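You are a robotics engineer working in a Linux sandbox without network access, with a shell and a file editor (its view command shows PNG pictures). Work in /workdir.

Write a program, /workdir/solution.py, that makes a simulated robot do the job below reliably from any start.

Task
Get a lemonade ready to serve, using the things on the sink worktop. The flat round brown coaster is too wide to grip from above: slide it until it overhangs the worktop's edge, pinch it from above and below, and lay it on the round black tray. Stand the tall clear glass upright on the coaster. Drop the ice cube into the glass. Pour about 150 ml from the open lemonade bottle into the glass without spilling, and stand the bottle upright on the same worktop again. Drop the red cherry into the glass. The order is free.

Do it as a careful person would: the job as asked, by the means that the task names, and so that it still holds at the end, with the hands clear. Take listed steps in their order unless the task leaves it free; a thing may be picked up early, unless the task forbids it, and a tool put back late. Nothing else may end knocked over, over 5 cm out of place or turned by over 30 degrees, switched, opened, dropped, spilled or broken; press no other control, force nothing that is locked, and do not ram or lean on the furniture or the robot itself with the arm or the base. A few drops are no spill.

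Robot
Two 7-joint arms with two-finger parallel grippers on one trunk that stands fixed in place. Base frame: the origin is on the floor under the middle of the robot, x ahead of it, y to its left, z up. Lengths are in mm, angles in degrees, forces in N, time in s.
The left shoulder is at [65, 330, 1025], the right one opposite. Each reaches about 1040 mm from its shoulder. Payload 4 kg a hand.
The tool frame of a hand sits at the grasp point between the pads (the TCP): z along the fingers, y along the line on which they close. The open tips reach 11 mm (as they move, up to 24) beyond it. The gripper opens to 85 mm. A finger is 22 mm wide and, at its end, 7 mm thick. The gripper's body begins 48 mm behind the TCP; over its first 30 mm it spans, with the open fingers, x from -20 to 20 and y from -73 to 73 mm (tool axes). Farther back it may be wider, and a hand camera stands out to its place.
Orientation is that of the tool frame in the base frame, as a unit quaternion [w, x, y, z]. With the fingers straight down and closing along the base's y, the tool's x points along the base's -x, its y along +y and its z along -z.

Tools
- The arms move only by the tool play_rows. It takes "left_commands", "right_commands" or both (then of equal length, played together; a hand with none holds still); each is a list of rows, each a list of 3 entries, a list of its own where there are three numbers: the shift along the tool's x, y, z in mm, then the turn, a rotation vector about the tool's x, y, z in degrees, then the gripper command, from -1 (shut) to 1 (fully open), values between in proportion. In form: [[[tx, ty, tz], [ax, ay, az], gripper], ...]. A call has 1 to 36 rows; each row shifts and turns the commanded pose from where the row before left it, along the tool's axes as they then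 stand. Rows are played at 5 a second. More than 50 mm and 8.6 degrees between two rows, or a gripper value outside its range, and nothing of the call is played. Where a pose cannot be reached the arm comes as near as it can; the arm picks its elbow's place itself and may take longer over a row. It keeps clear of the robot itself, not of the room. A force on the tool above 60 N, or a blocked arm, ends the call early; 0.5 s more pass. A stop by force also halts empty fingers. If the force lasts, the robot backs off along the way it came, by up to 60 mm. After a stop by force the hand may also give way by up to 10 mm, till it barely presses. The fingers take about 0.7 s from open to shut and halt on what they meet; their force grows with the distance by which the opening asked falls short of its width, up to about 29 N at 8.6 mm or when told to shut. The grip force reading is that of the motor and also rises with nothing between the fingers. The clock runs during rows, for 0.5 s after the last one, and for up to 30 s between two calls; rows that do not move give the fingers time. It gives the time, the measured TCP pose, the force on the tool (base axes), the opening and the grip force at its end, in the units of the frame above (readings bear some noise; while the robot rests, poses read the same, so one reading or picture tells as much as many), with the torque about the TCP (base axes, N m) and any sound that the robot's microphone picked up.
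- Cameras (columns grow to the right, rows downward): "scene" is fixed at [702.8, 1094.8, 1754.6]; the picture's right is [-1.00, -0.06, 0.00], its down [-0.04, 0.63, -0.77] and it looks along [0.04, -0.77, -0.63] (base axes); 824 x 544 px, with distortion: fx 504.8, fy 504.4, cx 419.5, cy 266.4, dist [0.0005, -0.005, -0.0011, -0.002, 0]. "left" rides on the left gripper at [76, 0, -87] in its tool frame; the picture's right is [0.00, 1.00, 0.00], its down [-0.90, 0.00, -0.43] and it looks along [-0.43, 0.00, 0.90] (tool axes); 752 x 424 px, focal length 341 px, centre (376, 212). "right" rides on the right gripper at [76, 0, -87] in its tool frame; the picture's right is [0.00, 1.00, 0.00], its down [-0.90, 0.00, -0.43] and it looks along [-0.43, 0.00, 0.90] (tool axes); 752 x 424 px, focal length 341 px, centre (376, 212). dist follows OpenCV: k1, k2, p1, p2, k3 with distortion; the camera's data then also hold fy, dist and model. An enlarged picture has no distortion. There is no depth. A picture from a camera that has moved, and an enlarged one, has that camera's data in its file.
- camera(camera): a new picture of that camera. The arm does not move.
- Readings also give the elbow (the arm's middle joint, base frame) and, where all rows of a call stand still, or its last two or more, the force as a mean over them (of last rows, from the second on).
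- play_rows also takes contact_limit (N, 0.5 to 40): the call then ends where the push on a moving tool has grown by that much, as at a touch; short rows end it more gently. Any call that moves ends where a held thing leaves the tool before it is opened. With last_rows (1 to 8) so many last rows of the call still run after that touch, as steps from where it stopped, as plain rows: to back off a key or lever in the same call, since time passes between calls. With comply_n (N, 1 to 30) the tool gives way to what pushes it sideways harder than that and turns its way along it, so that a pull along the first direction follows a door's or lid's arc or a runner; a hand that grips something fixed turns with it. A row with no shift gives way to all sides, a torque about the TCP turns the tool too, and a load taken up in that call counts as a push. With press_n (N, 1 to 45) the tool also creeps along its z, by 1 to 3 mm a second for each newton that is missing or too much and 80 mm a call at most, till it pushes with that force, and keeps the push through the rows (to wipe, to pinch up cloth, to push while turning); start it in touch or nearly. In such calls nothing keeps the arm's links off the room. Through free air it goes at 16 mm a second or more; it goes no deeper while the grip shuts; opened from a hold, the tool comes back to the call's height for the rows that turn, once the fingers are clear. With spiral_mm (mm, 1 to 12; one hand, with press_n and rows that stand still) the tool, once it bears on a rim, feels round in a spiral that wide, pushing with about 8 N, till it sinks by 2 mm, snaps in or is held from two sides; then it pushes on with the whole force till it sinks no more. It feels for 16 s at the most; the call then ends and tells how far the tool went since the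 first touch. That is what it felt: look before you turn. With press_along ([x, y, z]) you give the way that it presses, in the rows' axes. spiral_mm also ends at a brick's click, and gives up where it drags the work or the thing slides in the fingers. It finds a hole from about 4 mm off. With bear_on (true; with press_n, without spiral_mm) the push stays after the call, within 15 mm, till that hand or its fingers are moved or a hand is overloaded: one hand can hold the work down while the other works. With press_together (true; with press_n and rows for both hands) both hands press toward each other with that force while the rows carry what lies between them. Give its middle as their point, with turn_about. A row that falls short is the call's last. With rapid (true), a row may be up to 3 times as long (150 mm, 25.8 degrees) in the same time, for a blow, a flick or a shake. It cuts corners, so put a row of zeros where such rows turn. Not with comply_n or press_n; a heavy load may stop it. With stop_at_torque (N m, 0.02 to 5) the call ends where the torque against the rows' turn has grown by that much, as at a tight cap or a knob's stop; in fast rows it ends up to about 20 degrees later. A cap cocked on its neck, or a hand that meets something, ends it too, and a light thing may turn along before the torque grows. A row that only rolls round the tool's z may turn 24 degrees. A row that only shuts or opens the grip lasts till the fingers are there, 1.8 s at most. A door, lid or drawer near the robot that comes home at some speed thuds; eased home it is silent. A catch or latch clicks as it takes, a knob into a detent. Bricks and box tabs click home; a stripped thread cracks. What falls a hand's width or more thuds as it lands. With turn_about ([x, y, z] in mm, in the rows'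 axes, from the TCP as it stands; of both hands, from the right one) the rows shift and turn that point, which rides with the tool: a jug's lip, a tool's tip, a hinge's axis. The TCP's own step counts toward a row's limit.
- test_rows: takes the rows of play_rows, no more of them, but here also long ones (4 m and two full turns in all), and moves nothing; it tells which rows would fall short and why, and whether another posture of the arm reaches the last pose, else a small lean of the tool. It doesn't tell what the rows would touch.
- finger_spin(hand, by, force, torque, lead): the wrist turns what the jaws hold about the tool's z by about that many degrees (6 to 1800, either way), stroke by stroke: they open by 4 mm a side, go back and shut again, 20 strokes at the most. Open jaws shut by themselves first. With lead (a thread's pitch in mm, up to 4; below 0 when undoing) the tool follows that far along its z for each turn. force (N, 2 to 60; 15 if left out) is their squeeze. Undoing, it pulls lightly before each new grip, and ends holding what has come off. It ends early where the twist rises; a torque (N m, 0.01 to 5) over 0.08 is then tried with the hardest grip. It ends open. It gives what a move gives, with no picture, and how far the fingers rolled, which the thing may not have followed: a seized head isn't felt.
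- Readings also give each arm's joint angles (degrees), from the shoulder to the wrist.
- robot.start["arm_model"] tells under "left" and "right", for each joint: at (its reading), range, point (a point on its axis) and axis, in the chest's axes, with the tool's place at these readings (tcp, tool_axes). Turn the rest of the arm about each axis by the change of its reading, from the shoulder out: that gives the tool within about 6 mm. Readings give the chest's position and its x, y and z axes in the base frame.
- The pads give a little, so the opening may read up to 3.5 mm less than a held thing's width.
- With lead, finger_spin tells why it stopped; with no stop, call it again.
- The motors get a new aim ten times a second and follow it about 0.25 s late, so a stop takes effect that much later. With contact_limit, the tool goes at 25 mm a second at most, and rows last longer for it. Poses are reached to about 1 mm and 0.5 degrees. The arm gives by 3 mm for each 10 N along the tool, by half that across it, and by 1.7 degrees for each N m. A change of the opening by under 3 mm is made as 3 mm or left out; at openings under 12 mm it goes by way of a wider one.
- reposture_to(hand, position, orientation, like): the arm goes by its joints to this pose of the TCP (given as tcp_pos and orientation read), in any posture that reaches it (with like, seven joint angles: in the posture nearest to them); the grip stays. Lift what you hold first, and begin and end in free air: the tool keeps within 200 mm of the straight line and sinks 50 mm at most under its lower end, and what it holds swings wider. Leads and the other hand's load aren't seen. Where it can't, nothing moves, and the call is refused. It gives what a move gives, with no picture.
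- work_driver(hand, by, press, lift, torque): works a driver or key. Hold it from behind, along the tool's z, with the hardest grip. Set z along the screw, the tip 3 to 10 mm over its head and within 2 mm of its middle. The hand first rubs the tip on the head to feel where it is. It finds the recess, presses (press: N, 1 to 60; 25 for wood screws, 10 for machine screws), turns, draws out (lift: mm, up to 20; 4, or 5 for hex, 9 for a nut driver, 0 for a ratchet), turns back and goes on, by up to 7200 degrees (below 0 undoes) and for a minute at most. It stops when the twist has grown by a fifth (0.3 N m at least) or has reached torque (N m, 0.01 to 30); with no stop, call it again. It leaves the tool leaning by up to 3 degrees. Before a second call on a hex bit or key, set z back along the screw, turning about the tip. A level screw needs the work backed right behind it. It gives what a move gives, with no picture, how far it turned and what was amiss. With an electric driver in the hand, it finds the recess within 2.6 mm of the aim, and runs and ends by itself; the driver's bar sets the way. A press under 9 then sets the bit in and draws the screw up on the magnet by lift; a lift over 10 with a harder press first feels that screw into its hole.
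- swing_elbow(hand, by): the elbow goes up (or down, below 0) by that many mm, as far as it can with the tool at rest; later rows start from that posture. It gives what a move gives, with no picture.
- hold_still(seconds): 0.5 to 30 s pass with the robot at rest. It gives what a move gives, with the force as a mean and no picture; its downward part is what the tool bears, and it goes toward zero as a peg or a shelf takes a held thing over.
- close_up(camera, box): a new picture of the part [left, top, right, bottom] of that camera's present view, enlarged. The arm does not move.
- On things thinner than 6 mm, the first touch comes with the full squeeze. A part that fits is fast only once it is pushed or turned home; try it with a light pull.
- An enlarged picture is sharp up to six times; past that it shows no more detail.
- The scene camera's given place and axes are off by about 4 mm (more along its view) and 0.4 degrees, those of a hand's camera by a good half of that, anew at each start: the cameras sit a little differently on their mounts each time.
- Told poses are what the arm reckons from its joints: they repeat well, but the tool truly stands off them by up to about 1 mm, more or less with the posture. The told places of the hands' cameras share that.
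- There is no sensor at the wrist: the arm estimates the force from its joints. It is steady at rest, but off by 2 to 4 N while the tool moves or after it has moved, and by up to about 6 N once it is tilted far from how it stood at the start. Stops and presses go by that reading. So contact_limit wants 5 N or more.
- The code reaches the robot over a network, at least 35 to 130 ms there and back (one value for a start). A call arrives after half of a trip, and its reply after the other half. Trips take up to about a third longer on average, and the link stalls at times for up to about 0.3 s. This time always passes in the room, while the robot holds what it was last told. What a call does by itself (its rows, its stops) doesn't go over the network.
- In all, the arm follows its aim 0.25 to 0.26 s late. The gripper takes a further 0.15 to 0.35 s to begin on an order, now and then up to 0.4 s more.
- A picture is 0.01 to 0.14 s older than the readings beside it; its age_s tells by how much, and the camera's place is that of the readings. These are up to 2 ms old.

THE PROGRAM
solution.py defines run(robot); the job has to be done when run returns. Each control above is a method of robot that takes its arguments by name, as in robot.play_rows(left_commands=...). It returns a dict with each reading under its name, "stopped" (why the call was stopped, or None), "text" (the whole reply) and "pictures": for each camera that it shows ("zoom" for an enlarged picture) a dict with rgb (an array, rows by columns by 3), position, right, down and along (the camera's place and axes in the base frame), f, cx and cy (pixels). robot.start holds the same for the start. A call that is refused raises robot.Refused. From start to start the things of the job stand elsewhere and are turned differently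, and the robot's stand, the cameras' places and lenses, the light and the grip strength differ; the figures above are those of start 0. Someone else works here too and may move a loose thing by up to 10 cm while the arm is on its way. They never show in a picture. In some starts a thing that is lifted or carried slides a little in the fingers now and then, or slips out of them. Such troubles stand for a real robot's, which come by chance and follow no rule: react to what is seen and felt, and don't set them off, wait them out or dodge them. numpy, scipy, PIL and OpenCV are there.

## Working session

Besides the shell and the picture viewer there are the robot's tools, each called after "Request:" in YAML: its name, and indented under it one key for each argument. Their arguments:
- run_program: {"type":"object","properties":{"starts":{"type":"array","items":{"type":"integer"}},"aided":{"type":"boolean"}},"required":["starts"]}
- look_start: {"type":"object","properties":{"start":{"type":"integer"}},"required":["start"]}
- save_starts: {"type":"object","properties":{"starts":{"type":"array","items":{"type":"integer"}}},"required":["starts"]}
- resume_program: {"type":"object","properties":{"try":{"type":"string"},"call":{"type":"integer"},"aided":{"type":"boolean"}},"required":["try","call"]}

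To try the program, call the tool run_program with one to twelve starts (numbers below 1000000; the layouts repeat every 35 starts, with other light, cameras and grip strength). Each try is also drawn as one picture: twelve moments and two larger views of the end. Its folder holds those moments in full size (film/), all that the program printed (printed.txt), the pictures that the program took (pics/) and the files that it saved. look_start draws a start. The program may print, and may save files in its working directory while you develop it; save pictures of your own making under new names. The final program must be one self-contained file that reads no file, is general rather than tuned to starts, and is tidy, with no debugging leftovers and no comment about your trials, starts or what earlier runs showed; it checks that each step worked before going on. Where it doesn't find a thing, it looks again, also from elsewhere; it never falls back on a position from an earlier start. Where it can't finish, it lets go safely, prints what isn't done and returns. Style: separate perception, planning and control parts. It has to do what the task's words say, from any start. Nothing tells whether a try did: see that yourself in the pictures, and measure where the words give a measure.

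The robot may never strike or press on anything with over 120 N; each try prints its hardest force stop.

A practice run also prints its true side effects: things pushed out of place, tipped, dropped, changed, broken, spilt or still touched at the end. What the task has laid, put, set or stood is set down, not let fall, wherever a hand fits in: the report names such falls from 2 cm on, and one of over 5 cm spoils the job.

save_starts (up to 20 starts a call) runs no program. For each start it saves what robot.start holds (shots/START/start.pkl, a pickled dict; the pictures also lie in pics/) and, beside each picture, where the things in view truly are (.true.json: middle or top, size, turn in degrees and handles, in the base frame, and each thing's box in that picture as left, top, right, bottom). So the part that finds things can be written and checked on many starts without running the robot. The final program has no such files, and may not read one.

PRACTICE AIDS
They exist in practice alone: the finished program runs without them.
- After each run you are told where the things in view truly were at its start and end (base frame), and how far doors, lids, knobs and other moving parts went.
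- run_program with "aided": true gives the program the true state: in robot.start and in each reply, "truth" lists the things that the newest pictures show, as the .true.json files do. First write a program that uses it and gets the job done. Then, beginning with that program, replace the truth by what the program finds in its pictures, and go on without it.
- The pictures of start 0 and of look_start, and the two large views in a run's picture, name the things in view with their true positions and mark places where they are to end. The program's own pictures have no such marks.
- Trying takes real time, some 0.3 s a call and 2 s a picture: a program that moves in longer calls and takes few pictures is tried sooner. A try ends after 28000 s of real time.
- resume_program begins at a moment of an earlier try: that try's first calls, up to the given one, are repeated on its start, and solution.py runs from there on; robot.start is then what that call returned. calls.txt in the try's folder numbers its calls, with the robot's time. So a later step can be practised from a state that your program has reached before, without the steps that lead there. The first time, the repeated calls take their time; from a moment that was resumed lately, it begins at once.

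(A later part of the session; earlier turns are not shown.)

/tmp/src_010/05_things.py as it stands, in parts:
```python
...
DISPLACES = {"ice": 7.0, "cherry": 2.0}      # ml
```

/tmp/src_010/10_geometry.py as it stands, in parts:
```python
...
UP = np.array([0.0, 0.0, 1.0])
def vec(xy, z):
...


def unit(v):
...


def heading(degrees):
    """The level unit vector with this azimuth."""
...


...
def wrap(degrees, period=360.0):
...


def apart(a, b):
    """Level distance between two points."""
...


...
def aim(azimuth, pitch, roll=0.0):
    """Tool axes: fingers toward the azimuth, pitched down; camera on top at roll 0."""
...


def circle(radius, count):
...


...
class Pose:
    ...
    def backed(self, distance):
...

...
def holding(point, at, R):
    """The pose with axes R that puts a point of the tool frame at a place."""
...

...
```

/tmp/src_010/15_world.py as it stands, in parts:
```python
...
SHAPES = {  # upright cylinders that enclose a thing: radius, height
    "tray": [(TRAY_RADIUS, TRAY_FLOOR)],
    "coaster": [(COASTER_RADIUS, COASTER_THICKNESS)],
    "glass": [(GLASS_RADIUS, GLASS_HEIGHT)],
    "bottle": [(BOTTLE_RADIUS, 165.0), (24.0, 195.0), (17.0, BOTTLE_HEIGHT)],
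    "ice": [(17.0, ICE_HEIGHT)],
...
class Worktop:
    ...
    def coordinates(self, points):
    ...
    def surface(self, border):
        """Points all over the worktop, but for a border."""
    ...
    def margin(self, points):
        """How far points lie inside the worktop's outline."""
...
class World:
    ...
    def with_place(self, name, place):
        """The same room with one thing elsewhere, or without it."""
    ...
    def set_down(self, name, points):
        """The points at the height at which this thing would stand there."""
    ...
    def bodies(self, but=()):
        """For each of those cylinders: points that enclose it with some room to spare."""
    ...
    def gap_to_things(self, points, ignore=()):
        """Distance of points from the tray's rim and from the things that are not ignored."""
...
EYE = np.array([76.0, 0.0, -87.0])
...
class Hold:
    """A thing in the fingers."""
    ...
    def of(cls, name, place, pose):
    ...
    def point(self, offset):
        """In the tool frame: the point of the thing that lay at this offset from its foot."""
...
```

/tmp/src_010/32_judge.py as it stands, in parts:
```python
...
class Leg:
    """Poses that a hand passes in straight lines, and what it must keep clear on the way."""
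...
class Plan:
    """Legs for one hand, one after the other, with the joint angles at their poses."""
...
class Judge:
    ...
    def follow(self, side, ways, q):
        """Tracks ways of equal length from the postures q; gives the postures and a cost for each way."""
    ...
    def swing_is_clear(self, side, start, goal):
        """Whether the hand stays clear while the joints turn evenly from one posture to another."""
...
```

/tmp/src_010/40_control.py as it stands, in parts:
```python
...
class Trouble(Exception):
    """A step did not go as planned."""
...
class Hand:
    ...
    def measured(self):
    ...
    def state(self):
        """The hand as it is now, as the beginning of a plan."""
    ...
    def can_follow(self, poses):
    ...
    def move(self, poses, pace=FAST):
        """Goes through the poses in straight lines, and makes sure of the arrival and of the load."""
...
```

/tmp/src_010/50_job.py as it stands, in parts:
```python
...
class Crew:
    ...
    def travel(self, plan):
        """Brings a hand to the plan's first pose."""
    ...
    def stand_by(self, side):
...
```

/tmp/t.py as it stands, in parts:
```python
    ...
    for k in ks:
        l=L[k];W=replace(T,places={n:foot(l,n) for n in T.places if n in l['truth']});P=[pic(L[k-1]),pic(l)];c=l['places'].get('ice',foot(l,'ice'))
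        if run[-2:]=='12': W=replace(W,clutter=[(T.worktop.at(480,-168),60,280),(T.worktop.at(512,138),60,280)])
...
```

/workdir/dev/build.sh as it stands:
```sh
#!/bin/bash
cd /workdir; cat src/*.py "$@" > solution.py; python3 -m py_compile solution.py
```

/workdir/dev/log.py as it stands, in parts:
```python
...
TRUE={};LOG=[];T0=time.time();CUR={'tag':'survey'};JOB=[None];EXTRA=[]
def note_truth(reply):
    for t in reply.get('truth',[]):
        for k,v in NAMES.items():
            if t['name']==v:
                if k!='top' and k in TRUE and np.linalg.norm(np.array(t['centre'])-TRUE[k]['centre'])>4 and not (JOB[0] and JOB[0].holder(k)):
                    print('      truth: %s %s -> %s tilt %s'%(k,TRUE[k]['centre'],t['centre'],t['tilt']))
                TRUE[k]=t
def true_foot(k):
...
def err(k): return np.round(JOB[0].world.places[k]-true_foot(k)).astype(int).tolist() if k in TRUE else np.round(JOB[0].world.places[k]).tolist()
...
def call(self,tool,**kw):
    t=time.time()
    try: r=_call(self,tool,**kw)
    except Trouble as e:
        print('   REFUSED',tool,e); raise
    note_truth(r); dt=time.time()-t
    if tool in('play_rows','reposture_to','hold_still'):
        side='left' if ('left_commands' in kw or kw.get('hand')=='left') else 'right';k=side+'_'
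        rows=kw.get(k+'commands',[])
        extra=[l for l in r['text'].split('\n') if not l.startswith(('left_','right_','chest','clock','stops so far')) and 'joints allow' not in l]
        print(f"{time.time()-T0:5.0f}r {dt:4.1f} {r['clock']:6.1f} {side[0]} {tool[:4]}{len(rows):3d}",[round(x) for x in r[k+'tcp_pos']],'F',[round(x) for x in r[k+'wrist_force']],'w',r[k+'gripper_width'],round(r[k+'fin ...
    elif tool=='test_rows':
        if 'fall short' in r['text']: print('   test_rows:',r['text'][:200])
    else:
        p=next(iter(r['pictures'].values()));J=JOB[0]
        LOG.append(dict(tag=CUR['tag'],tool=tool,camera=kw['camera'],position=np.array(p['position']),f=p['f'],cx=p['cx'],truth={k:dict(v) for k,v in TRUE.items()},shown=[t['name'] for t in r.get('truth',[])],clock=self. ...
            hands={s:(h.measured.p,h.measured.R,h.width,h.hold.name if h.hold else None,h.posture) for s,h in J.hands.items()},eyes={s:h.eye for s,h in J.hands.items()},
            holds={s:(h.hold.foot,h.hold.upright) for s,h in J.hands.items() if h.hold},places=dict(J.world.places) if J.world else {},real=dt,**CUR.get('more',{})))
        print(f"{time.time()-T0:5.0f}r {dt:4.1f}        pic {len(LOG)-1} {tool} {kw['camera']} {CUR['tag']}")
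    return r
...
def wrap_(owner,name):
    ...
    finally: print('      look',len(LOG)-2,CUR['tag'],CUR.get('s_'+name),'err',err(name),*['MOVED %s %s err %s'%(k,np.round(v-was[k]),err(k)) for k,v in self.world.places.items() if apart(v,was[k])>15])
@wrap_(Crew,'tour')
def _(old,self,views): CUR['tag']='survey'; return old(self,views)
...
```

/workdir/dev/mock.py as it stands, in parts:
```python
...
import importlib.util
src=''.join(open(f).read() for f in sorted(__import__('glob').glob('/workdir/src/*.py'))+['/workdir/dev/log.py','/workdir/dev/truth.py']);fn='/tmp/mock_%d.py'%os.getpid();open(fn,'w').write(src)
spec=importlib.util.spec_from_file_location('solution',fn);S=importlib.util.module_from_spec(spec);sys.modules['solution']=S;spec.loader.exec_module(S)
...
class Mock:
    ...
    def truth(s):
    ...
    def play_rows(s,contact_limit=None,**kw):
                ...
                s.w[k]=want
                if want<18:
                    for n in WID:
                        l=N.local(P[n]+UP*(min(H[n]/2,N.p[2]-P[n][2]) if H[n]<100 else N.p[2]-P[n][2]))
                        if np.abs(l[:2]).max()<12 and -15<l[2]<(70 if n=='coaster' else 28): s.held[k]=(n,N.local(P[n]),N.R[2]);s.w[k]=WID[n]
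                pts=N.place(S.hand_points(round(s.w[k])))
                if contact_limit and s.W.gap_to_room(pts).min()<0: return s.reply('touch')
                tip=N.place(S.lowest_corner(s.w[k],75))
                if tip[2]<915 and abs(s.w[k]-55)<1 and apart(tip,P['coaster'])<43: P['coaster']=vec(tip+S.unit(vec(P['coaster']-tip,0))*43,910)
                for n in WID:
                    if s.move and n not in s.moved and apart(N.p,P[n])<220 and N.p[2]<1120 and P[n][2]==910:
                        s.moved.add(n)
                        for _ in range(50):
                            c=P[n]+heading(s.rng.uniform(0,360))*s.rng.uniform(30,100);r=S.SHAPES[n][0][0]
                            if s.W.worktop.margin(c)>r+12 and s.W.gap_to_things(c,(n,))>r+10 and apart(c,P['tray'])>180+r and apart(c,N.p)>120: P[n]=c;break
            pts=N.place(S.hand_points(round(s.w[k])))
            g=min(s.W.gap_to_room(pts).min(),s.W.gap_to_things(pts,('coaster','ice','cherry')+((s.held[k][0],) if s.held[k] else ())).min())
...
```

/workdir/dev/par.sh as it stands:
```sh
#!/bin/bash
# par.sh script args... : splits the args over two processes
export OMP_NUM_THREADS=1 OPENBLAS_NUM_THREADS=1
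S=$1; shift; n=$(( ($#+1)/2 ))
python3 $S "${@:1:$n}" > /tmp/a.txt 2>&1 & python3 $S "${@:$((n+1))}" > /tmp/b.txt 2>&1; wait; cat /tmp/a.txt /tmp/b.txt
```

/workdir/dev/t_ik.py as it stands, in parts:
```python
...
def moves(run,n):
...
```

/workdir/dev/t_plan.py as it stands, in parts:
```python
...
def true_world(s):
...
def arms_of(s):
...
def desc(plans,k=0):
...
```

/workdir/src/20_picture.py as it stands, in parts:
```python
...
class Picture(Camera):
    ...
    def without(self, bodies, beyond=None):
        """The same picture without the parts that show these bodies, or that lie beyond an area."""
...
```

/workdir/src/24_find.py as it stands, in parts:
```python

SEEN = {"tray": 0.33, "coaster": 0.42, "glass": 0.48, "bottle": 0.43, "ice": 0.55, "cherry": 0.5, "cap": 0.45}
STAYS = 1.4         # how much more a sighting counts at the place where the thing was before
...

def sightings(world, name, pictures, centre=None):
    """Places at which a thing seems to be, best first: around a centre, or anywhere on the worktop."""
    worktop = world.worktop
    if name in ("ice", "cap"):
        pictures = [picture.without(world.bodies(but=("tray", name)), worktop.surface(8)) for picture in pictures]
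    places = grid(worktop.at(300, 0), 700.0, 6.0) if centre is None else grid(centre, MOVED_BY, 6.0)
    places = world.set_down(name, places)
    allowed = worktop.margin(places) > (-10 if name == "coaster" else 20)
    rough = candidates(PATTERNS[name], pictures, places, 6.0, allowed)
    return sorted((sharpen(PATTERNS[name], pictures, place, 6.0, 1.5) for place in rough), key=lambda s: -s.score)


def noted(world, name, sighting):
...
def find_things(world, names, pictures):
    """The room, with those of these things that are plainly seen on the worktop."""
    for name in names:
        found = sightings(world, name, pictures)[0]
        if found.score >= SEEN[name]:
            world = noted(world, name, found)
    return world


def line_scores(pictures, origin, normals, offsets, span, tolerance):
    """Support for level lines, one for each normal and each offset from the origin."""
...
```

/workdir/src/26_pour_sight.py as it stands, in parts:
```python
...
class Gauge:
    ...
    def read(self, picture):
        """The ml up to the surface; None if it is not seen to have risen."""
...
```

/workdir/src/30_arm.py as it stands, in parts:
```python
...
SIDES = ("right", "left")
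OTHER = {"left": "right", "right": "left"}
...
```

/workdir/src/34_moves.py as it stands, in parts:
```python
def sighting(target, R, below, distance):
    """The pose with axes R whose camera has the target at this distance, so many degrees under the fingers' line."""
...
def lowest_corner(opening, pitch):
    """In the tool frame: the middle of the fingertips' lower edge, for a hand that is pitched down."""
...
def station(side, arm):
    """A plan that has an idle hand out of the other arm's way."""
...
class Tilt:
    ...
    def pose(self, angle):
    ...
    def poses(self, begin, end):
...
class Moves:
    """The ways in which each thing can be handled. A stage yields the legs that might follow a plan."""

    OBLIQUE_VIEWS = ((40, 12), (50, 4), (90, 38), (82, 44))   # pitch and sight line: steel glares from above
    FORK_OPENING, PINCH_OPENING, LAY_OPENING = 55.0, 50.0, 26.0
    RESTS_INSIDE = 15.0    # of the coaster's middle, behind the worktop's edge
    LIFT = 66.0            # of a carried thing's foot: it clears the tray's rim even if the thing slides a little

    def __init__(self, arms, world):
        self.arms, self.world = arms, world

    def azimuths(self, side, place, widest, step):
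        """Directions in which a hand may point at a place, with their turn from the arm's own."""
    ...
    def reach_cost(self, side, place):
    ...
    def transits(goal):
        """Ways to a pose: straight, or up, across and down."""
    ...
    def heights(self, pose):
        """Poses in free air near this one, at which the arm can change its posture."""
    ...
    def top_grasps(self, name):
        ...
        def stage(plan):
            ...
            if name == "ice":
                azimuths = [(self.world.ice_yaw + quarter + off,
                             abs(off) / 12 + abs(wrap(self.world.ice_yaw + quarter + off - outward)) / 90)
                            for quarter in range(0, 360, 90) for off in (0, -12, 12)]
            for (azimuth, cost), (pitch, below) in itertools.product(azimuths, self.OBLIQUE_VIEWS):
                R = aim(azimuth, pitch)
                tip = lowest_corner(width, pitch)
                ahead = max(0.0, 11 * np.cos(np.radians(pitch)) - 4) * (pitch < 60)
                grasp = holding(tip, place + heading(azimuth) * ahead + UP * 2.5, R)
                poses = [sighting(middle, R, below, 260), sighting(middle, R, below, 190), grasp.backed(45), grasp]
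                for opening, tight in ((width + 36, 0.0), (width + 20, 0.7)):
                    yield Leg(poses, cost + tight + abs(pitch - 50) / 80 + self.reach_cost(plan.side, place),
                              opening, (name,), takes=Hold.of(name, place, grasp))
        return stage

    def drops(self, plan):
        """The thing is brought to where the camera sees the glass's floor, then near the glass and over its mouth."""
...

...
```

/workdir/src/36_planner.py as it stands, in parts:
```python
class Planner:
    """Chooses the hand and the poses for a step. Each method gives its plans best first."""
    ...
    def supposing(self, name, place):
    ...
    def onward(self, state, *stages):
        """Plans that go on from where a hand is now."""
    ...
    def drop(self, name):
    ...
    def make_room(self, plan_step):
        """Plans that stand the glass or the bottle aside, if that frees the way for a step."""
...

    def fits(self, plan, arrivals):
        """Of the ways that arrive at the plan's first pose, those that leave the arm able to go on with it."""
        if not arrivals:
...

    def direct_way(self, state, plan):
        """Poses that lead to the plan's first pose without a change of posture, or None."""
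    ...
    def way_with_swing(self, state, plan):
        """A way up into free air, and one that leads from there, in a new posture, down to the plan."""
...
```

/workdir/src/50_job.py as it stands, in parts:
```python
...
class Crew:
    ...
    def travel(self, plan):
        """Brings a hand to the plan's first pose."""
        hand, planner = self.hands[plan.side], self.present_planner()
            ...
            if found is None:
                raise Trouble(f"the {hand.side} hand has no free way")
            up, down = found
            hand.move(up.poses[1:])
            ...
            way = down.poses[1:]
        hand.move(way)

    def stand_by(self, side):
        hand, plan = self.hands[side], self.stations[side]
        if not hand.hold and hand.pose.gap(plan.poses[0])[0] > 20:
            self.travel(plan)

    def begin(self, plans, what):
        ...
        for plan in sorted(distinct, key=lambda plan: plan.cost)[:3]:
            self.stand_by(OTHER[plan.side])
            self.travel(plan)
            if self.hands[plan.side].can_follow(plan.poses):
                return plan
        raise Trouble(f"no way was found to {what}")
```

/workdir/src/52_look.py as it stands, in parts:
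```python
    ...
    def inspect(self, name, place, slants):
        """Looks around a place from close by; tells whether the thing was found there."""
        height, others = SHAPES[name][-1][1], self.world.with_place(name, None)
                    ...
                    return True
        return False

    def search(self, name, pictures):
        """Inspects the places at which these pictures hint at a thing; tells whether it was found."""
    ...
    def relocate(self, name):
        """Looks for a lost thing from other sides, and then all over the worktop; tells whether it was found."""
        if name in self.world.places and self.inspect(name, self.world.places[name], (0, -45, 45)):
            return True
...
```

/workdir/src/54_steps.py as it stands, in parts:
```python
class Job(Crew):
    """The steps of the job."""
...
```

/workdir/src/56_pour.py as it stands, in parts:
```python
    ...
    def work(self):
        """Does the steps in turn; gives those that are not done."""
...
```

View /workdir/dev/v.png

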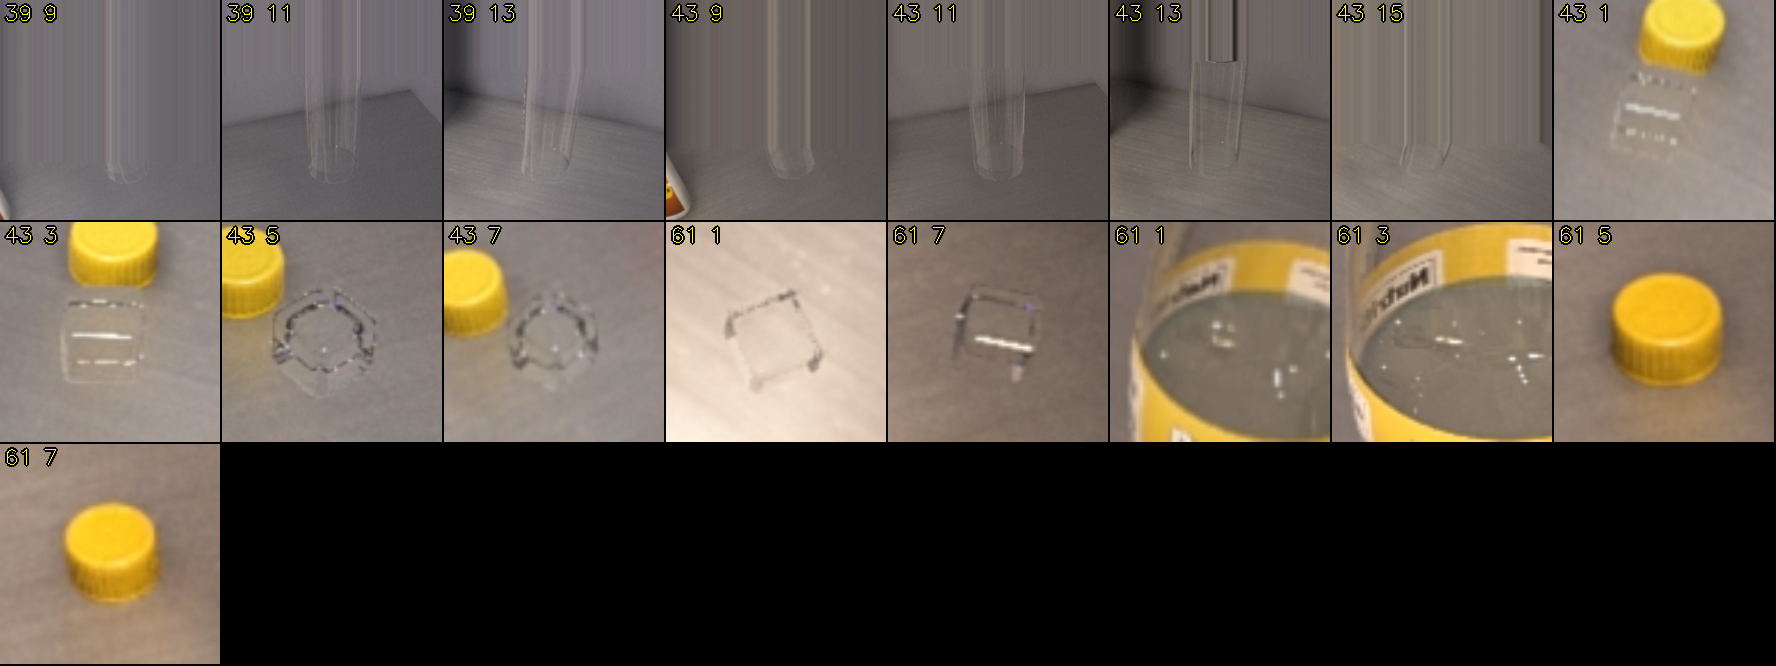

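```bash
cd /workdir; export OMP_NUM_THREADS=1; sed -i "s/l\['places'\].get/l.get('places',{}).get/" /tmp/t.py; python3 /tmp/t.py && echo ok
```

```text
ok
```

View /workdir/dev/v.png

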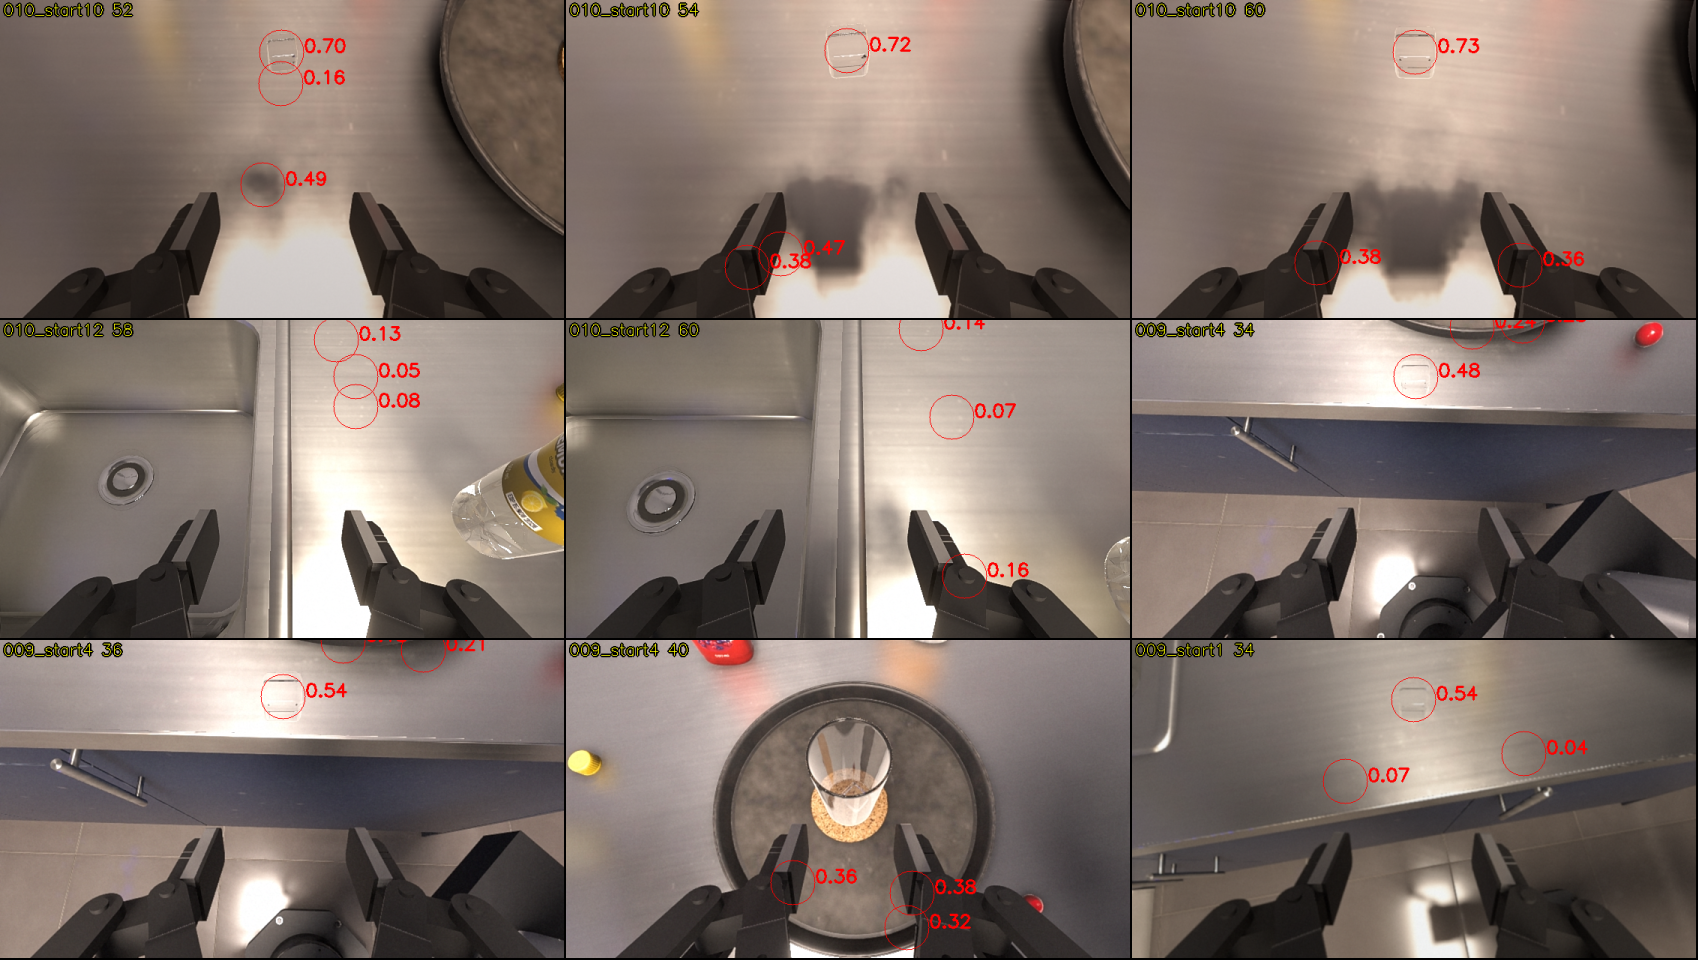

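```bash
cd /workdir; cat > dev/ed.py <<'E'
def sub(f,a,b):
    f='/workdir/'+(f if '/' in f else __import__('glob').glob('src/%s*'%f,root_dir='/workdir')[0]);s=open(f).read(); assert s.count(a)>=1,(f,a); open(f,'w').write(s.replace(a,b,1))
def cut(f,a,b,new):
    f='/workdir/'+(f if '/' in f else __import__('glob').glob('src/%s*'%f,root_dir='/workdir')[0]);s=open(f).read(); i=s.index(a); j=s.index(b,i) if b else len(s); open(f,'w').write(s[:i]+new+s[j:])
E
python3 - <<'E'
import sys;sys.path.insert(0,'/workdir/dev');from ed import *
sub('24','"ice": 0.55','"ice": 0.42')
sub('24','''def sightings(world''','''def glare(picture, worktop):
    """The patch of the worktop under a hand's camera, in which the hand itself is mirrored."""
    return vec(picture.position, worktop.height) + circle(0.55 * (picture.position[2] - worktop.height), 12)


def sightings(world''')
sub('24','''        pictures = [picture.without(world.bodies(but=("tray", name)), worktop.surface(8)) for picture in pictures]
''','''        others = world.bodies(but=("tray", name))
        pictures = [picture.without(others + [glare(picture, worktop)] * (centre is not None), worktop.surface(8))
                    for picture in pictures]
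''')
sub('52','''                if found.score >= SEEN[name]:
                    self.world = noted(self.world, name, found)
                    return True
''','''                if found.score >= SEEN[name]:
                    if apart(found.place, place) < 30:
                        self.world = noted(self.world, name, found)
                        return True
                    place = found.place
''')
sub('52','"""Looks around a place from close by; tells whether the thing was found there."""','"""Looks around a place from close by, till the thing is seen where the camera is aimed; tells whether."""')
sub('52','(0, -45, 45)):','(0, -45, 45, 20)):')
# logging tail
f='dev/log.py'
sub(f,"def note_truth(reply):","""import builtins,sys
FILE=[None];SHORT=[]
def print(*a,**k):
    if FILE[0] is None: FILE[0]=open('log.txt','w') if 'mock' not in os.getcwd() else sys.stdout
    builtins.print(*a,file=FILE[0] if 'mock' not in os.getcwd() else sys.stdout,flush=True)
    if str(a[0]).startswith('While'): SHORT.append(str(a[0])[16:110])
def slid():
    J=JOB[0];o=[]
    for h in J.hands.values() if J else ():
        if h.hold and h.hold.name in TRUE:
            n=h.hold.name;c=h.measured.place(h.hold.point(UP*SHAPES[n][-1][1]/2));o.append('%s%s t%s'%(n,np.round(TRUE[n]['centre']-c).astype(int).tolist(),TRUE[n]['tilt']))
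    return ' '.join(o)
def note_truth(reply):""")
sub(f,"(r['stopped'] or '')[:110]","slid(),(r['stopped'] or '')[:110]")
cut(f,"@wrap_(Crew,'tour')",None,'''@wrap_(Crew,'inspect')
def _(old,self,name,place,slants):
    CUR['tag']='inspect:'+name;r=old(self,name,place,slants);print('      inspect',len(LOG)-2,name,np.round(place),r,CUR.get('s_'+name),err(name) if r else '');return r
@wrap_(Crew,'tour')
def _(old,self,views): CUR['tag']='survey'; return old(self,views)
@wrap_(Crew,'survey')
def _(old,self):
    old(self);w=self.world.worktop
    print('      survey',*['%s %s %s;'%(k,CUR.get('s_'+k,''),err(k)) for k in self.world.places],'top',np.round(w.origin),round(w.azimuth,1),w.right_end,w.left_end,'clutter',[np.round(w.coordinates(c[0])).tolist() for c in self.world.clutter],'eyes',[np.round(h.eye-EYE,1).tolist() for h in self.hands.values()])
@wrap_(None,'novelty')
def _(old,*a): v=old(*a);print('      novelty',len(LOG)-1,'%.1f'%v);return v
@wrap_(None,'find_slide')
def _(old,p,pose,hold): v=old(p,pose,hold);print('      slide',len(LOG)-1,np.round(v.foot-hold.foot),v is not hold);return v
@wrap_(None,'find_neck')
def _(old,picture,pose,hold,sideways):
    s=old(picture,pose,hold,sideways);CUR['neck']='neck %.2f %s'%(s.score,np.round(s.place))
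    if sideways: print('      ',len(LOG)-1,CUR['neck'])
    return s
@wrap_(Pouring,'look')
def _(old,self): CUR['tag']='level';CUR['more']=dict(angle=self.angle,glass=self.glass);return old(self)
@wrap_(Pouring,'serve')
def _(old,self): CUR['tag']='neck';CUR['pouring']=self;return old(self)
@wrap_(Pouring,'measure')
def _(old,self):
    r=old(self);print('      pour',len(LOG)-1,'t %.1f angle %.1f amount %.0f'%(self.hand.link.clock,self.angle,self.amount),r,CUR.get('neck'));return r
def run(robot):
    note_truth(robot.start)
    JOB[0]=job=Job(robot);end='crash'
    try: end=job.work();[f(job) for f in EXTRA]
    except Exception: SHORT.append(traceback.format_exc()[-400:]);print(traceback.format_exc())
    print('UNDONE',end);builtins.print('UNDONE',end,'ml %.0f'%job.poured,'clock %.0f'%job.link.clock,*SHORT[-6:],sep='; ')
    pickle.dump(LOG,open('log.pkl','wb'))
''')
E
dev/build.sh; dev/par.sh dev/mock.py 0 4 10 17 26 13 47 61 75 88
```

```text
0 OK sim 292 cpu 15 vol 145 swings 5 hits [] []
4 OK sim 303 cpu 21 vol 159 swings 6 hits [] []
10 OK sim 315 cpu 22 vol 153 swings 3 hits [] ['lay the coaster on the tray: the glass was in the way.']
17 OK sim 344 cpu 25 vol 150 swings 5 hits [] ['lay the coaster on the tray: the glass was in the way.', 'lay the coaster on the tray: no way was found to take the coaster.']
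26 OK sim 416 cpu 83 vol 147 swings 16 hits [] ['lay the coaster on the tray: the coaster is not in sight.', 'lay the coaster on the tray: no way was found to take the coaster.']
13 FAIL sim 284 cpu 27 vol 143 swings 6 hits [] ['drop the ice into the glass: the left hand has no free way.', 'drop the ice into the glass: the left hand has no free way.', 'drop the ice into the glass: the left hand has no free way.', 'drop the ice into the glass: the left hand has no free way.', 'drop the ice into the glass: the left hand has no free way.', 'drop the ice into the glass: the left hand has no free way.']
47 FAIL sim 271 cpu 27 vol 150 swings 5 hits [] ['lay the coaster on the tray: the coaster or something near it is not where it was.', 'drop the cherry into the glass: the right hand has no free way.', 'drop the cherry into the glass: the right hand has no free way.', 'drop the cherry into the glass: the right hand has no free way.', 'drop the cherry into the glass: the right hand has no free way.', 'drop the cherry into the glass: the right hand has no free way.']
61 OK sim 438 cpu 115 vol 152 swings 14 hits [] ['lay the coaster on the tray: the coaster or something near it is not where it was.', 'lay the coaster on the tray: the glass or something near it is not where it was.', 'lay the coaster on the tray: the glass was in the way.', 'lay the coaster on the tray: the coaster is not in sight.', 'lay the coaster on the tray: no way was found to take the coaster.', 'lay the coaster on the tray: the glass was in the way.']
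75 FAIL sim 337 cpu 24 vol 132 swings 10 hits [] ['lay the coaster on the tray: the coaster or something near it is not where it was.', 'lay the coaster on the tray: no way was found to take the coaster.', 'drop the ice into the glass: the left hand was stopped: thing left.', 'drop the ice into the glass: no way was found to take the ice.', 'drop the ice into the glass: no way was found to take the ice.', 'drop the ice into the glass: no way was found to take the ice.']
88 FAIL sim 350 cpu 32 vol 138 swings 10 hits [] ['lay the coaster on the tray: the coaster or something near it is not where it was.', 'lay the coaster on the tray: no way was found to take the coaster.', 'lay the coaster on the tray: the left hand was stopped: thing left.', 'drop the ice into the glass: the left hand has no free way.', 'drop the ice into the glass: the left hand has no free way.', 'drop the ice into the glass: the left hand has no free way.']
```

```bash
cd /workdir; grep -v " pic " /tmp/mock/13.txt | grep -n -B8 -m1 "^While" | cut -c1-170; echo; grep -v " pic " /tmp/mock/47.txt | grep -n -B6 -m1 "^While trying to drop" | cut -c1-170; echo;  grep -v " pic " /tmp/mock/26.txt | grep -n -B12 -A6 -m1 "^While" | cut -c1-170; echo; grep -v " pic " /tmp/mock/75.txt | grep -n -B4 -A8 -m1 "^While trying to drop" | cut -c1-170
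```

```text
62-    8r  0.0  116.7 r play 10 [730, 148, 1064] F [0, 0, 0] w 62 28 q [58, 48, 38, 91, 16, -36, -39] glass[0, 1, 0] t0  ['']
63-    8r  0.0  121.4 r play 29 [730, 148, 1008] F [0, 0, 0] w 62 28 q [58, 54, 39, 92, 11, -42, -38] glass[0, 1, 0] t0 touch ['']
64-    8r  0.0  122.2 r play  1 [730, 148, 1008] F [0, 0, 0] w 85.0 0 q [58, 54, 39, 92, 11, -42, -38]   ['']
65-    8r  0.0  124.2 r play  7 [626, 74, 1040] F [0, 0, 0] w 85.0 0 q [65, 41, 43, 118, 11, -54, -32]   ['']
66-      look 48 stand:coaster None err [1, 1, 0]
67-      look 50 stand:glass None err [-1, -1, 0]
68-    9r  0.1  132.8 r play 36 [289, -658, 1270] F [0, 0, 0] w 85.0 0 q [55, -39, 48, 76, 46, 100, -31]   ['']
69-    9r  0.0  133.8 r play  2 [289, -658, 1270] F [0, 0, 0] w 85.0 0 q [62, -30, 61, 70, 45, 106, -36]   ['']
70:While trying to drop the ice into the glass: the left hand has no free way.

87-   39r  0.0  146.0 l play  7 [727, -45, 1110] F [0, 0, 0] w 26 28 q [24, 43, -30, 50, 46, 61, -44] ice[1, 1, 0] t0  ['']
88-      truth: ice [np.float64(732.0), np.float64(-45.0), np.float64(1094.0)] -> [np.float64(732.0), np.float64(-45.0), np.float64(946.0)] tilt 0
89-   39r  0.0  146.8 l play  1 [727, -45, 1110] F [0, 0, 0] w 44.0 0 q [24, 43, -30, 50, 46, 61, -44]   ['']
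90-   39r  0.0  149.6 l play 11 [557, -18, 1043] F [0, 0, 0] w 44.0 0 q [40, 22, -15, 108, 87, 39, -110]   ['']
91-      look 186 drop:glass None err [0, 0, 0]
92-   40r  0.0  154.2 l play 17 [289, 658, 1270] F [0, 0, 0] w 85.0 0 q [17, -4, 68, 70, 5, 92, -3]   ['']
93:While trying to drop the cherry into the glass: the right hand has no free way.

22-      look 597 approach:coaster None err [1, 0, 0]
23-   91r  0.0   59.2 r play  4 [406, -808, 994] F [0, 0, 0] w 55.0 0 q [86, -52, 99, 79, 58, 77, -28]   ['']
24-      look 599 approach:coaster None err [0, 1, 0]
25-   91r  0.0   61.0 r play  4 [454, -857, 959] F [0, 0, 0] w 55.0 0 q [95, -59, 104, 66, 62, 77, -23]   ['']
26-      look 601 approach:coaster None err [0, 1, 0]
27-   91r  0.0   62.4 r play  2 [455, -857, 944] F [0, 0, 0] w 55.0 0 q [95, -60, 105, 68, 63, 76, -24]   ['']
28-   91r  0.0   63.5 r play  9 [455, -857, 932] F [0, 0, 0] w 55.0 0 q [95, -61, 105, 69, 64, 74, -25]  touch ['']
29-   91r  0.0   64.3 r play  1 [455, -857, 933] F [0, 0, 0] w 55.0 0 q [95, -61, 105, 69, 64, 75, -25]   ['']
30-      truth: coaster [np.float64(407.0), np.float64(-810.0), np.float64(913.0)] -> [np.float64(278.0), np.float64(-740.0), np.float64(913.0)] tilt 0
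31-   91r  0.1   70.7 r play 29 [217, -619, 933] F [0, 0, 0] w 55.0 0 q [44, -43, 75, 131, 55, 58, -43]   ['']
32-   92r  0.0   73.1 r play  9 [187, -590, 1043] F [0, 0, 0] w 55.0 0 q [30, -42, 50, 120, 40, 78, -35]   ['']
33-      look 603 draw_coaster_to_edge:coaster None err [-95, 155, 0]
34:While trying to lay the coaster on the tray: the coaster is not in sight.
35-   92r  0.0   74.9 r play  4 [187, -590, 1210] F [0, 0, 0] w 85.0 0 q [30, -35, 42, 90, 32, 102, -25]   ['']
36-   92r  0.0   80.9 r repo  0 [47, -630, 1210] F [0, 0, 0] w 85.0 0 q [-151, 8, -12, 98, -50, 110, 122]   ['']
37-   92r  0.0   82.5 r play  5 [51, -550, 1003] F [0, 0, 0] w 85.0 0 q [-158, 21, -8, 128, -37, 84, 157]   ['']
38-   93r  0.0   84.5 r play  5 [47, -630, 1210] F [0, 0, 0] w 85.0 0 q [-151, 8, -12, 98, -50, 110, 122]   ['']
39-   93r  0.0   90.5 r repo  0 [282, -502, 1210] F [0, 0, 0] w 85.0 0 q [26, 0, 8, 106, 52, 108, -121]   ['']
40-   93r  0.0   92.1 r play  5 [218, -453, 1003] F [0, 0, 0] w 85.0 0 q [33, 17, 2, 135, 38, 83, -161]   ['']

95-  180r  0.0  160.5 l play  3 [826, 259, 965] F [0, 0, 0] w 62.0 0 q [6, 41, 1, 84, 3, 5, -4]   ['']
96-  180r  0.0  164.7 l play 18 [860, 256, 936] F [0, 0, 0] w 62.0 0 q [6, 47, 1, 78, 3, 6, -4]   ['']
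97-  180r  0.0  165.5 l play  1 [860, 256, 936] F [0, 0, 0] w 26 28 q [6, 47, 1, 78, 3, 6, -4]   ['']
98-  180r  0.0  167.2 l play 18 [776, 216, 1014] F [0, 0, 0] w 0.0 0 q [6, 32, -3, 92, 4, 5, -2] ice[31, 5, -78] t0 thing left ['']
99:While trying to drop the ice into the glass: the left hand was stopped: thing left.
100-  180r  0.0  168.0 l play  1 [776, 216, 1014] F [0, 0, 0] w 51.0 0 q [6, 32, -3, 92, 4, 5, -2]   ['']
101-  180r  0.0  169.4 l play  4 [635, 215, 1025] F [0, 0, 0] w 85.0 0 q [49, 21, 37, 126, -17, -23, -2]   ['']
102-  180r  0.0  174.6 l play 21 [740, 349, 1025] F [0, 0, 0] w 85.0 0 q [-52, 70, -78, 65, 11, 54, 70]   ['']
103-      inspect 508 ice [783. 215. 910.] True None [-1, -1, 0]
104-While trying to drop the ice into the glass: no way was found to take the ice.
105-While trying to drop the ice into the glass: no way was found to take the ice.
106-While trying to drop the ice into the glass: no way was found to take the ice.
107-While trying to drop the ice into the glass: no way was found to take the ice.
```

```bash
cd /workdir; python3 - <<'E'
import sys;sys.path.insert(0,'/workdir/dev');from ed import *
sub('dev/mock.py',"P['coaster']=vec(tip+S.unit(vec(P['coaster']-tip,0))*43,910)","P['coaster']=vec(tip+S.unit(vec(N.p-old.p+[1e-9,0,0],0))*42,910)")
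sub('dev/truth.py',"v+9+np","v+sum(x for k,x in DISPLACES.items() if apart(true_foot(k),true_foot('glass'))<30)+np")
E
cat > /tmp/t.py <<'E'
import sys;sys.path.insert(0,'/workdir/dev')
from t_plan import *
for s in map(int,sys.argv[1:]):
    W=true_world(s);arms=arms_of(s);st={k:station(k,arms[k]) for k in SIDES};by={k:st[k].postures for k in SIDES}
    pl=Planner(arms,W,by).supposing('coaster',W.places['tray']+UP*4).supposing('glass',W.places['tray']+UP*10)
    for n in('ice','cherry'):
        for p in pl.drop(n)[:3]:
            S=Plan(p.side,st[p.side].poses,st[p.side].postures)
            downs=pl.judge.search(Plan(p.side),pl.moves.heights(p.poses[0]),pl.moves.transits(p.poses[0]))
            post=np.array([p.postures[0]]+[w.postures[-1] for w in downs]);_,c=pl.judge.follow(p.side,[p.poses[:1]+p.poses]*len(post),post)
            print(s,n,desc([p]),pl.direct_way(S,p) is not None,pl.way_with_swing(S,p) is not None,np.round(c,1),np.round(p.postures[0]),np.round(post[1]) if downs else '')
E
dev/par.sh /tmp/t.py 13 12 18
```

```text
13 ice l3.0(36,50>-15) False False [0.1 inf inf inf inf inf inf] [  22.    6.    6.  121. -127.  -39.   89.] [ 21.   6.   6. 121.  53.  39. -91.]
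13 ice l3.1(37,39>-15) True True [0.1 3.8 0.1 3.8 3.8 3.8 3.8] [  26.    9.    6.  128. -103.  -40.   62.] [  27.    9.    8.  127.   77.   40. -118.]
13 ice l3.4(36,50>-15) True False [0.1 3.1 3.3 3.1 3.1 3.1 3.1] [  22.    6.    6.  121. -127.  -39.   89.] [ 21.   6.   6. 121.  53.  39. -91.]
13 cherry r2.6(30,50>36) True True [0.2 0.2 0.2 0.2 0.2 0.2 0.2] [ 29.  -3.  -2. 130.  -1.  12.   2.] [ 30.  -3.  -1. 130.  -1.  12.   1.]
13 cherry r2.6(30,50>36) True True [0.2 0.2 0.2 0.2 0.2 0.2 0.2] [ 30.  -3.  -1. 130.  -1.  12.   1.] [ 30.  -3.  -1. 130.  -1.  12.   1.]
13 cherry r2.7(10,50>36) True False [inf inf inf inf inf inf inf] [ 64.   4.   8. 124.  53.  34. -86.] [ 60.   4.   4. 124.  54.  34. -87.]
12 ice l2.8(11,50>-29) False True [0.  0.7 inf 0.7 0.7 0.7 0.7] [  50.    4.    5.  124. -127.  -41.   85.] [ 50.   4.   5. 124.  53.  41. -94.]
12 ice l3.2(11,50>-9) False True [0. 0. 0. 0. 0. 0. 0.] [ 54.   3.   9. 124.  53.  41. -94.] [ 50.   4.   5. 124.  53.  41. -94.]
12 ice l3.2(11,50>-29) False True [0.  0.4 inf 0.4 0.4 0.4 0.4] [  50.    4.    5.  124. -127.  -41.   85.] [ 50.   4.   5. 124.  53.  41. -94.]
12 cherry r2.8(51,50>22) False False [0.  2.7 2.7 2.6 2.7 2.7 2.7] [-39.  11.  -8. 116. 133. -58. -70.] [-39.  11.  -8. 116. -47.  58. 110.]
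12 cherry r2.8(51,39>22) False True [0.  3.  0.  3.  2.8 3.  3. ] [-43.  15.  -7. 120. 121. -60. -54.] [-45.  15. -10. 120. -59.  59. 125.]
12 cherry r3.1(51,50>22) False False [0.  1.1 1.1 1.  1.1 1.1 1.1] [-39.  11.  -8. 116. 133. -58. -70.] [-39.  11.  -8. 116. -47.  58. 110.]
18 ice l3.1(36,50>-19) True False [0.3 3.3 inf 3.4 3.3 3.3 3.3] [   8.   -2.   -0.  130. -126.  -34.   94.] [ 10.  -2.   1. 130.  54.  34. -86.]
18 ice l3.4(36,50>0) True True [0.3 0.3 2.4 0.4 0.3 0.3 0.3] [ 15.  -2.   6. 130.  54.  34. -86.] [ 10.  -2.   1. 130.  54.  34. -86.]
18 ice l3.5(36,50>-19) True True [0.3 1.2 inf 1.2 1.1 1.2 1.2] [   8.   -2.   -0.  130. -126.  -34.   94.] [ 10.  -2.   1. 130.  54.  34. -86.]
18 cherry r2.6(6,50>33) True False [inf inf inf inf inf inf inf] [  57.    1.    3.  127. -125.  -36.   91.] [ 57.   1.   3. 127.  55.  36. -89.]
18 cherry r2.6(46,50>33) False True [0.4 0.  inf 0.  0.  0.  0. ] [ -7.   1.  -5. 127. 126. -36. -91.] [ -6.   1.  -5. 127. -55.  36.  89.]
18 cherry r2.9(46,50>33) False True [inf  0. inf  0.  0.  0.  0.] [-12.   2. -10. 127. -54.  36.  89.] [ -6.   1.  -5. 127. -55.  36.  89.]
```

```bash
cd /workdir; python3 - <<'E'
import sys;sys.path.insert(0,'/workdir/dev');from ed import *
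cut('36','    def fits(',None,'''    def fitted(self, plan, arrivals):
        """Ways that arrive at the plan's first pose, dearer as they leave the arm less able to go on; best first."""
        postures = np.array([plan.postures[0]] + [way.postures[-1] for way in arrivals])
        _, costs = self.judge.follow(plan.side, [plan.poses[:1] + plan.poses] * len(postures), postures)
        costs = np.minimum(costs, 6.0)
        return sorted((replace(way, cost=way.cost + 3 * max(0.0, cost - costs[0]))
                       for way, cost in zip(arrivals, costs[1:])), key=lambda way: way.cost)

    def direct_way(self, state, plan):
        """Poses that lead to the plan's first pose without a change of posture, or None."""
        ways = self.fitted(plan, self.onward(state, self.moves.transits(plan.poses[0])))
        return ways[0].poses[1:] if ways and ways[0].cost < 3.0 else None

    def way_with_swing(self, state, plan):
        """A way up into free air, and one that leads from there, in a new posture, down to the plan."""
        ups = self.onward(state, self.moves.heights(state.poses[-1]))
        downs = self.judge.search(Plan(plan.side), self.moves.heights(plan.poses[0]),
                                  self.moves.transits(plan.poses[0]))
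        pairs = sorted(itertools.product(ups, self.fitted(plan, downs)), key=lambda pair: pair[0].cost + pair[1].cost)
        return next(((up, down) for up, down in pairs
                     if self.judge.swing_is_clear(plan.side, up.postures[-1], down.postures[0])), None)
''')
sub('50','''"""Brings a hand to the plan's first pose."""''','''"""Brings a hand to the plan's first pose; tells whether there was a way."""''')
sub('50','''                raise Trouble(f"the {hand.side} hand has no free way")
''','''                return False
''')
sub('50','''        hand.move(way)

''','''        hand.move(way)
        return True

''')
sub('50','''[0] > 20:
            self.travel(plan)''','''[0] > 20 and not self.travel(plan):
            raise Trouble(f"the {side} hand cannot get out of the way")''')
sub('50','''[:3]:
            self.stand_by(OTHER[plan.side])
            self.travel(plan)
            if self.hands[plan.side].can_follow(plan.poses):''','''[:5]:
            self.stand_by(OTHER[plan.side])
            if self.travel(plan) and self.hands[plan.side].can_follow(plan.poses):''')
sub('34','''    OBLIQUE_VIEWS = ((40, 12), (50, 4), (90, 38), (82, 44))   # pitch and sight line: steel glares from above
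''','''    TOP_GRASPS = (  # the pitch; that of the look before, and its sight line, oblique because steel glares from above
        (40, 40, 12), (50, 50, 4), (90, 90, 38), (82, 82, 44), (68, 50, 4), (90, 50, 4))
''')
cut('34','''                azimuths = [(self.world.ice_yaw''','    def drops','''                azimuths = [(self.world.ice_yaw + quarter + off,
                             abs(off) / 10 + abs(wrap(self.world.ice_yaw + quarter + off - outward)) / 90)
                            for quarter in range(0, 360, 90) for off in (0, -12, 12, -26, 26)]
            for (azimuth, cost), (pitch, view_pitch, below) in itertools.product(azimuths, self.TOP_GRASPS):
                ahead = max(0.0, 11 * np.cos(np.radians(pitch)) - 4) * (pitch < 60)
                grasp = holding(lowest_corner(width, pitch), place + heading(azimuth) * ahead + UP * 2.5,
                                aim(azimuth, pitch))
                poses = [sighting(middle, aim(azimuth, view_pitch), below, distance) for distance in (260, 190)]
                cost += abs(pitch - 50) / 80 + (pitch - view_pitch) / 60 + self.reach_cost(plan.side, place)
                for opening, tight in ((width + 36, 0.0), (width + 20, 0.7), (width + 11, 2.0)):
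                    yield Leg(poses + [grasp.backed(45), grasp], cost + tight, opening, (name,),
                              takes=Hold.of(name, place, grasp))
        return stage

''')
E
dev/build.sh; cat > dev/t_small.py <<'E'
import sys;sys.path.insert(0,'/workdir/dev')
from t_plan import *
for s in map(int,sys.argv[1:]):
    W=true_world(s);arms=arms_of(s);st={k:station(k,arms[k]) for k in SIDES};by={k:st[k].postures for k in SIDES};rng=np.random.default_rng(s)
    W=W.with_place('coaster',W.places['tray']+UP*4).with_place('glass',W.places['tray']+UP*10);o=[];t=time.time()
    for n in('ice','cherry'):
        for k in range(6):
            while True:
                c=W.places[n]+heading(rng.uniform(0,360))*rng.uniform(30,100) if k<3 else W.places[n]+(W.places['glass']-W.places[n])*rng.uniform(0,.85)+rng.normal(0,25,3)
                c=W.with_place(n,None).set_down(n,c)
                if W.worktop.margin(c)>15 and W.gap_to_things(c+UP*2,(n,))>SHAPES[n][0][0]: break
            V=replace(W.with_place(n,c),ice_yaw=rng.uniform(0,90));pl=Planner(arms,V,by);p=pl.drop(n)
            if not p: o.append('%s%d gap %d tray %d room %s'%(n,k,W.gap_to_things(c+UP*2,(n,)),apart(c,W.places['tray']),bool(pl.make_room(lambda q:q.drop(n)))))
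    print(s,'%.0fs'%(time.time()-t),*o,sep=' | ',flush=True)
E
dev/par.sh dev/t_small.py 0 1 3 4 5 9 12 13 17 20 26 30
```

```text
0 | 37s | ice5 gap 21 tray 71 room False | cherry3 gap 14 tray 189 room False | cherry5 gap 18 tray 68 room False
1 | 214s | ice5 gap 19 tray 357 room False | cherry4 gap 18 tray 68 room False
3 | 15s | ice4 gap 20 tray 140 room False
4 | 30s | ice5 gap 26 tray 134 room False | cherry1 gap 11 tray 149 room False
5 | 57s | ice4 gap 20 tray 140 room False | cherry3 gap 17 tray 67 room False | cherry4 gap 12 tray 62 room False
9 | 40s | ice5 gap 17 tray 67 room False | cherry4 gap 18 tray 68 room False | cherry5 gap 16 tray 191 room False
12 | 14s
13 | 58s | ice5 gap 20 tray 195 room False | cherry4 gap 21 tray 139 room False
17 | 10s | cherry3 gap 20 tray 140 room False
20 | 20s
26 | 277s | cherry5 gap 16 tray 66 room False
30 | 32s | ice3 gap 18 tray 193 room False | cherry4 gap 19 tray 69 room False
```

```bash
cd /workdir; for r in 009_start1 009_start4; do grep -v " pic " runs/$r/printed.txt | grep -B9 -A3 "truth: cherry" | cut -c1-190 | head -16; echo; done
```

```text
  435r 10.1  192.7 r repo  0 [445, -234, 1270] F [1, -2, 2] w 85.2 0 q [-14, -9, -3, 87, -32, 77, 52]  
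  437r  2.5  194.5 r play  6 [444, -234, 1015] F [1, 0, 2] w 56.4 0 q [-9, -1, 0, 129, -55, 38, 92]  
  439r  0.9  195.4 r play  1 [444, -233, 1015] F [0, 0, 2] w 56.4 0 q [-9, -1, 0, 129, -54, 38, 90]  
  442r  1.5  197.1 r play  3 [476, -206, 958] F [0, -1, 1] w 56.4 0 q [-6, 10, -5, 132, -76, 26, 110]  
  445r  1.6  198.8 r play  4 [535, -151, 973] F [0, -1, 2] w 56.4 0 q [3, 15, -5, 120, -64, 22, 90]  
  449r  4.6  202.9 r play 18 [556, -133, 938] F [0, -1, 3] w 56.4 0 q [0, 22, -13, 119, -73, 15, 98]  
  452r  2.6  204.5 r play  1 [556, -133, 938] F [0, -1, 2] w 12.4 42 q [0, 22, -13, 118, -72, 16, 98]  
  458r  6.1  208.1 r play 14 [659, 8, 1127] F [0, -3, 1] w 10.4 42 q [43, 26, 22, 73, -17, 44, 11]  
While trying to drop the cherry into the glass: the right hand was stopped: its load is gone.
      truth: cherry [663.0, 10.0, 1108.0] -> [670.0, -62.0, 919.0] tilt 97
  461r  2.3  209.7 r play  1 [660, 8, 1127] F [0, -1, 2] w 85.2 0 q [43, 26, 22, 73, -17, 44, 12]  ['heard: thud']
While trying to drop the cherry into the glass: no way was found to take the cherry.
While trying to drop the cherry into the glass: no way was found to take the cherry.

  349r  2.2  133.7 r play  4 [505, -406, 1126] F [2, 0, -1] w 44.7 0 q [82, 15, 85, 101, 21, 56, -65]  
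  360r  5.3  138.4 r play 12 [374, -533, 1037] F [1, -1, 2] w 56.7 0 q [88, -34, 89, 98, 34, 84, -37]  
  361r  0.9  139.3 r play  1 [375, -534, 1039] F [1, 0, 3] w 56.7 0 q [88, -34, 88, 98, 34, 84, -37]  
  365r  2.2  140.8 r play  3 [338, -510, 983] F [2, -1, 1] w 56.7 0 q [82, -33, 87, 112, 35, 73, -40]  
  368r  1.8  142.1 r play  2 [304, -488, 981] F [2, 0, 0] w 56.7 0 q [74, -32, 78, 119, 33, 72, -42]  
  373r  4.4  146.3 r play 18 [304, -488, 937] F [3, -1, 0] w 56.7 0 q [79, -33, 86, 124, 37, 64, -45]  
  376r  3.5  148.0 r play  1 [304, -488, 936] F [3, -1, 0] w 12.0 39 q [79, -33, 86, 124, 37, 64, -45]  
  384r  6.5  151.8 r play 14 [469, -449, 1125] F [0, 0, 1] w 9.6 38 q [81, -25, 68, 101, 37, 68, -35]  
While trying to drop the cherry into the glass: the right hand was stopped: its load is gone.
      truth: cherry [476.0, -453.0, 1110.0] -> [490.0, -469.0, 919.0] tilt 95
  387r  3.0  153.6 r play  1 [469, -449, 1125] F [0, 0, 2] w 85.2 0 q [81, -26, 68, 101, 37, 68, -34]  ['heard: thud']
While trying to drop the cherry into the glass: no way was found to take the cherry.
While trying to drop the cherry into the glass: no way was found to take the cherry.
```

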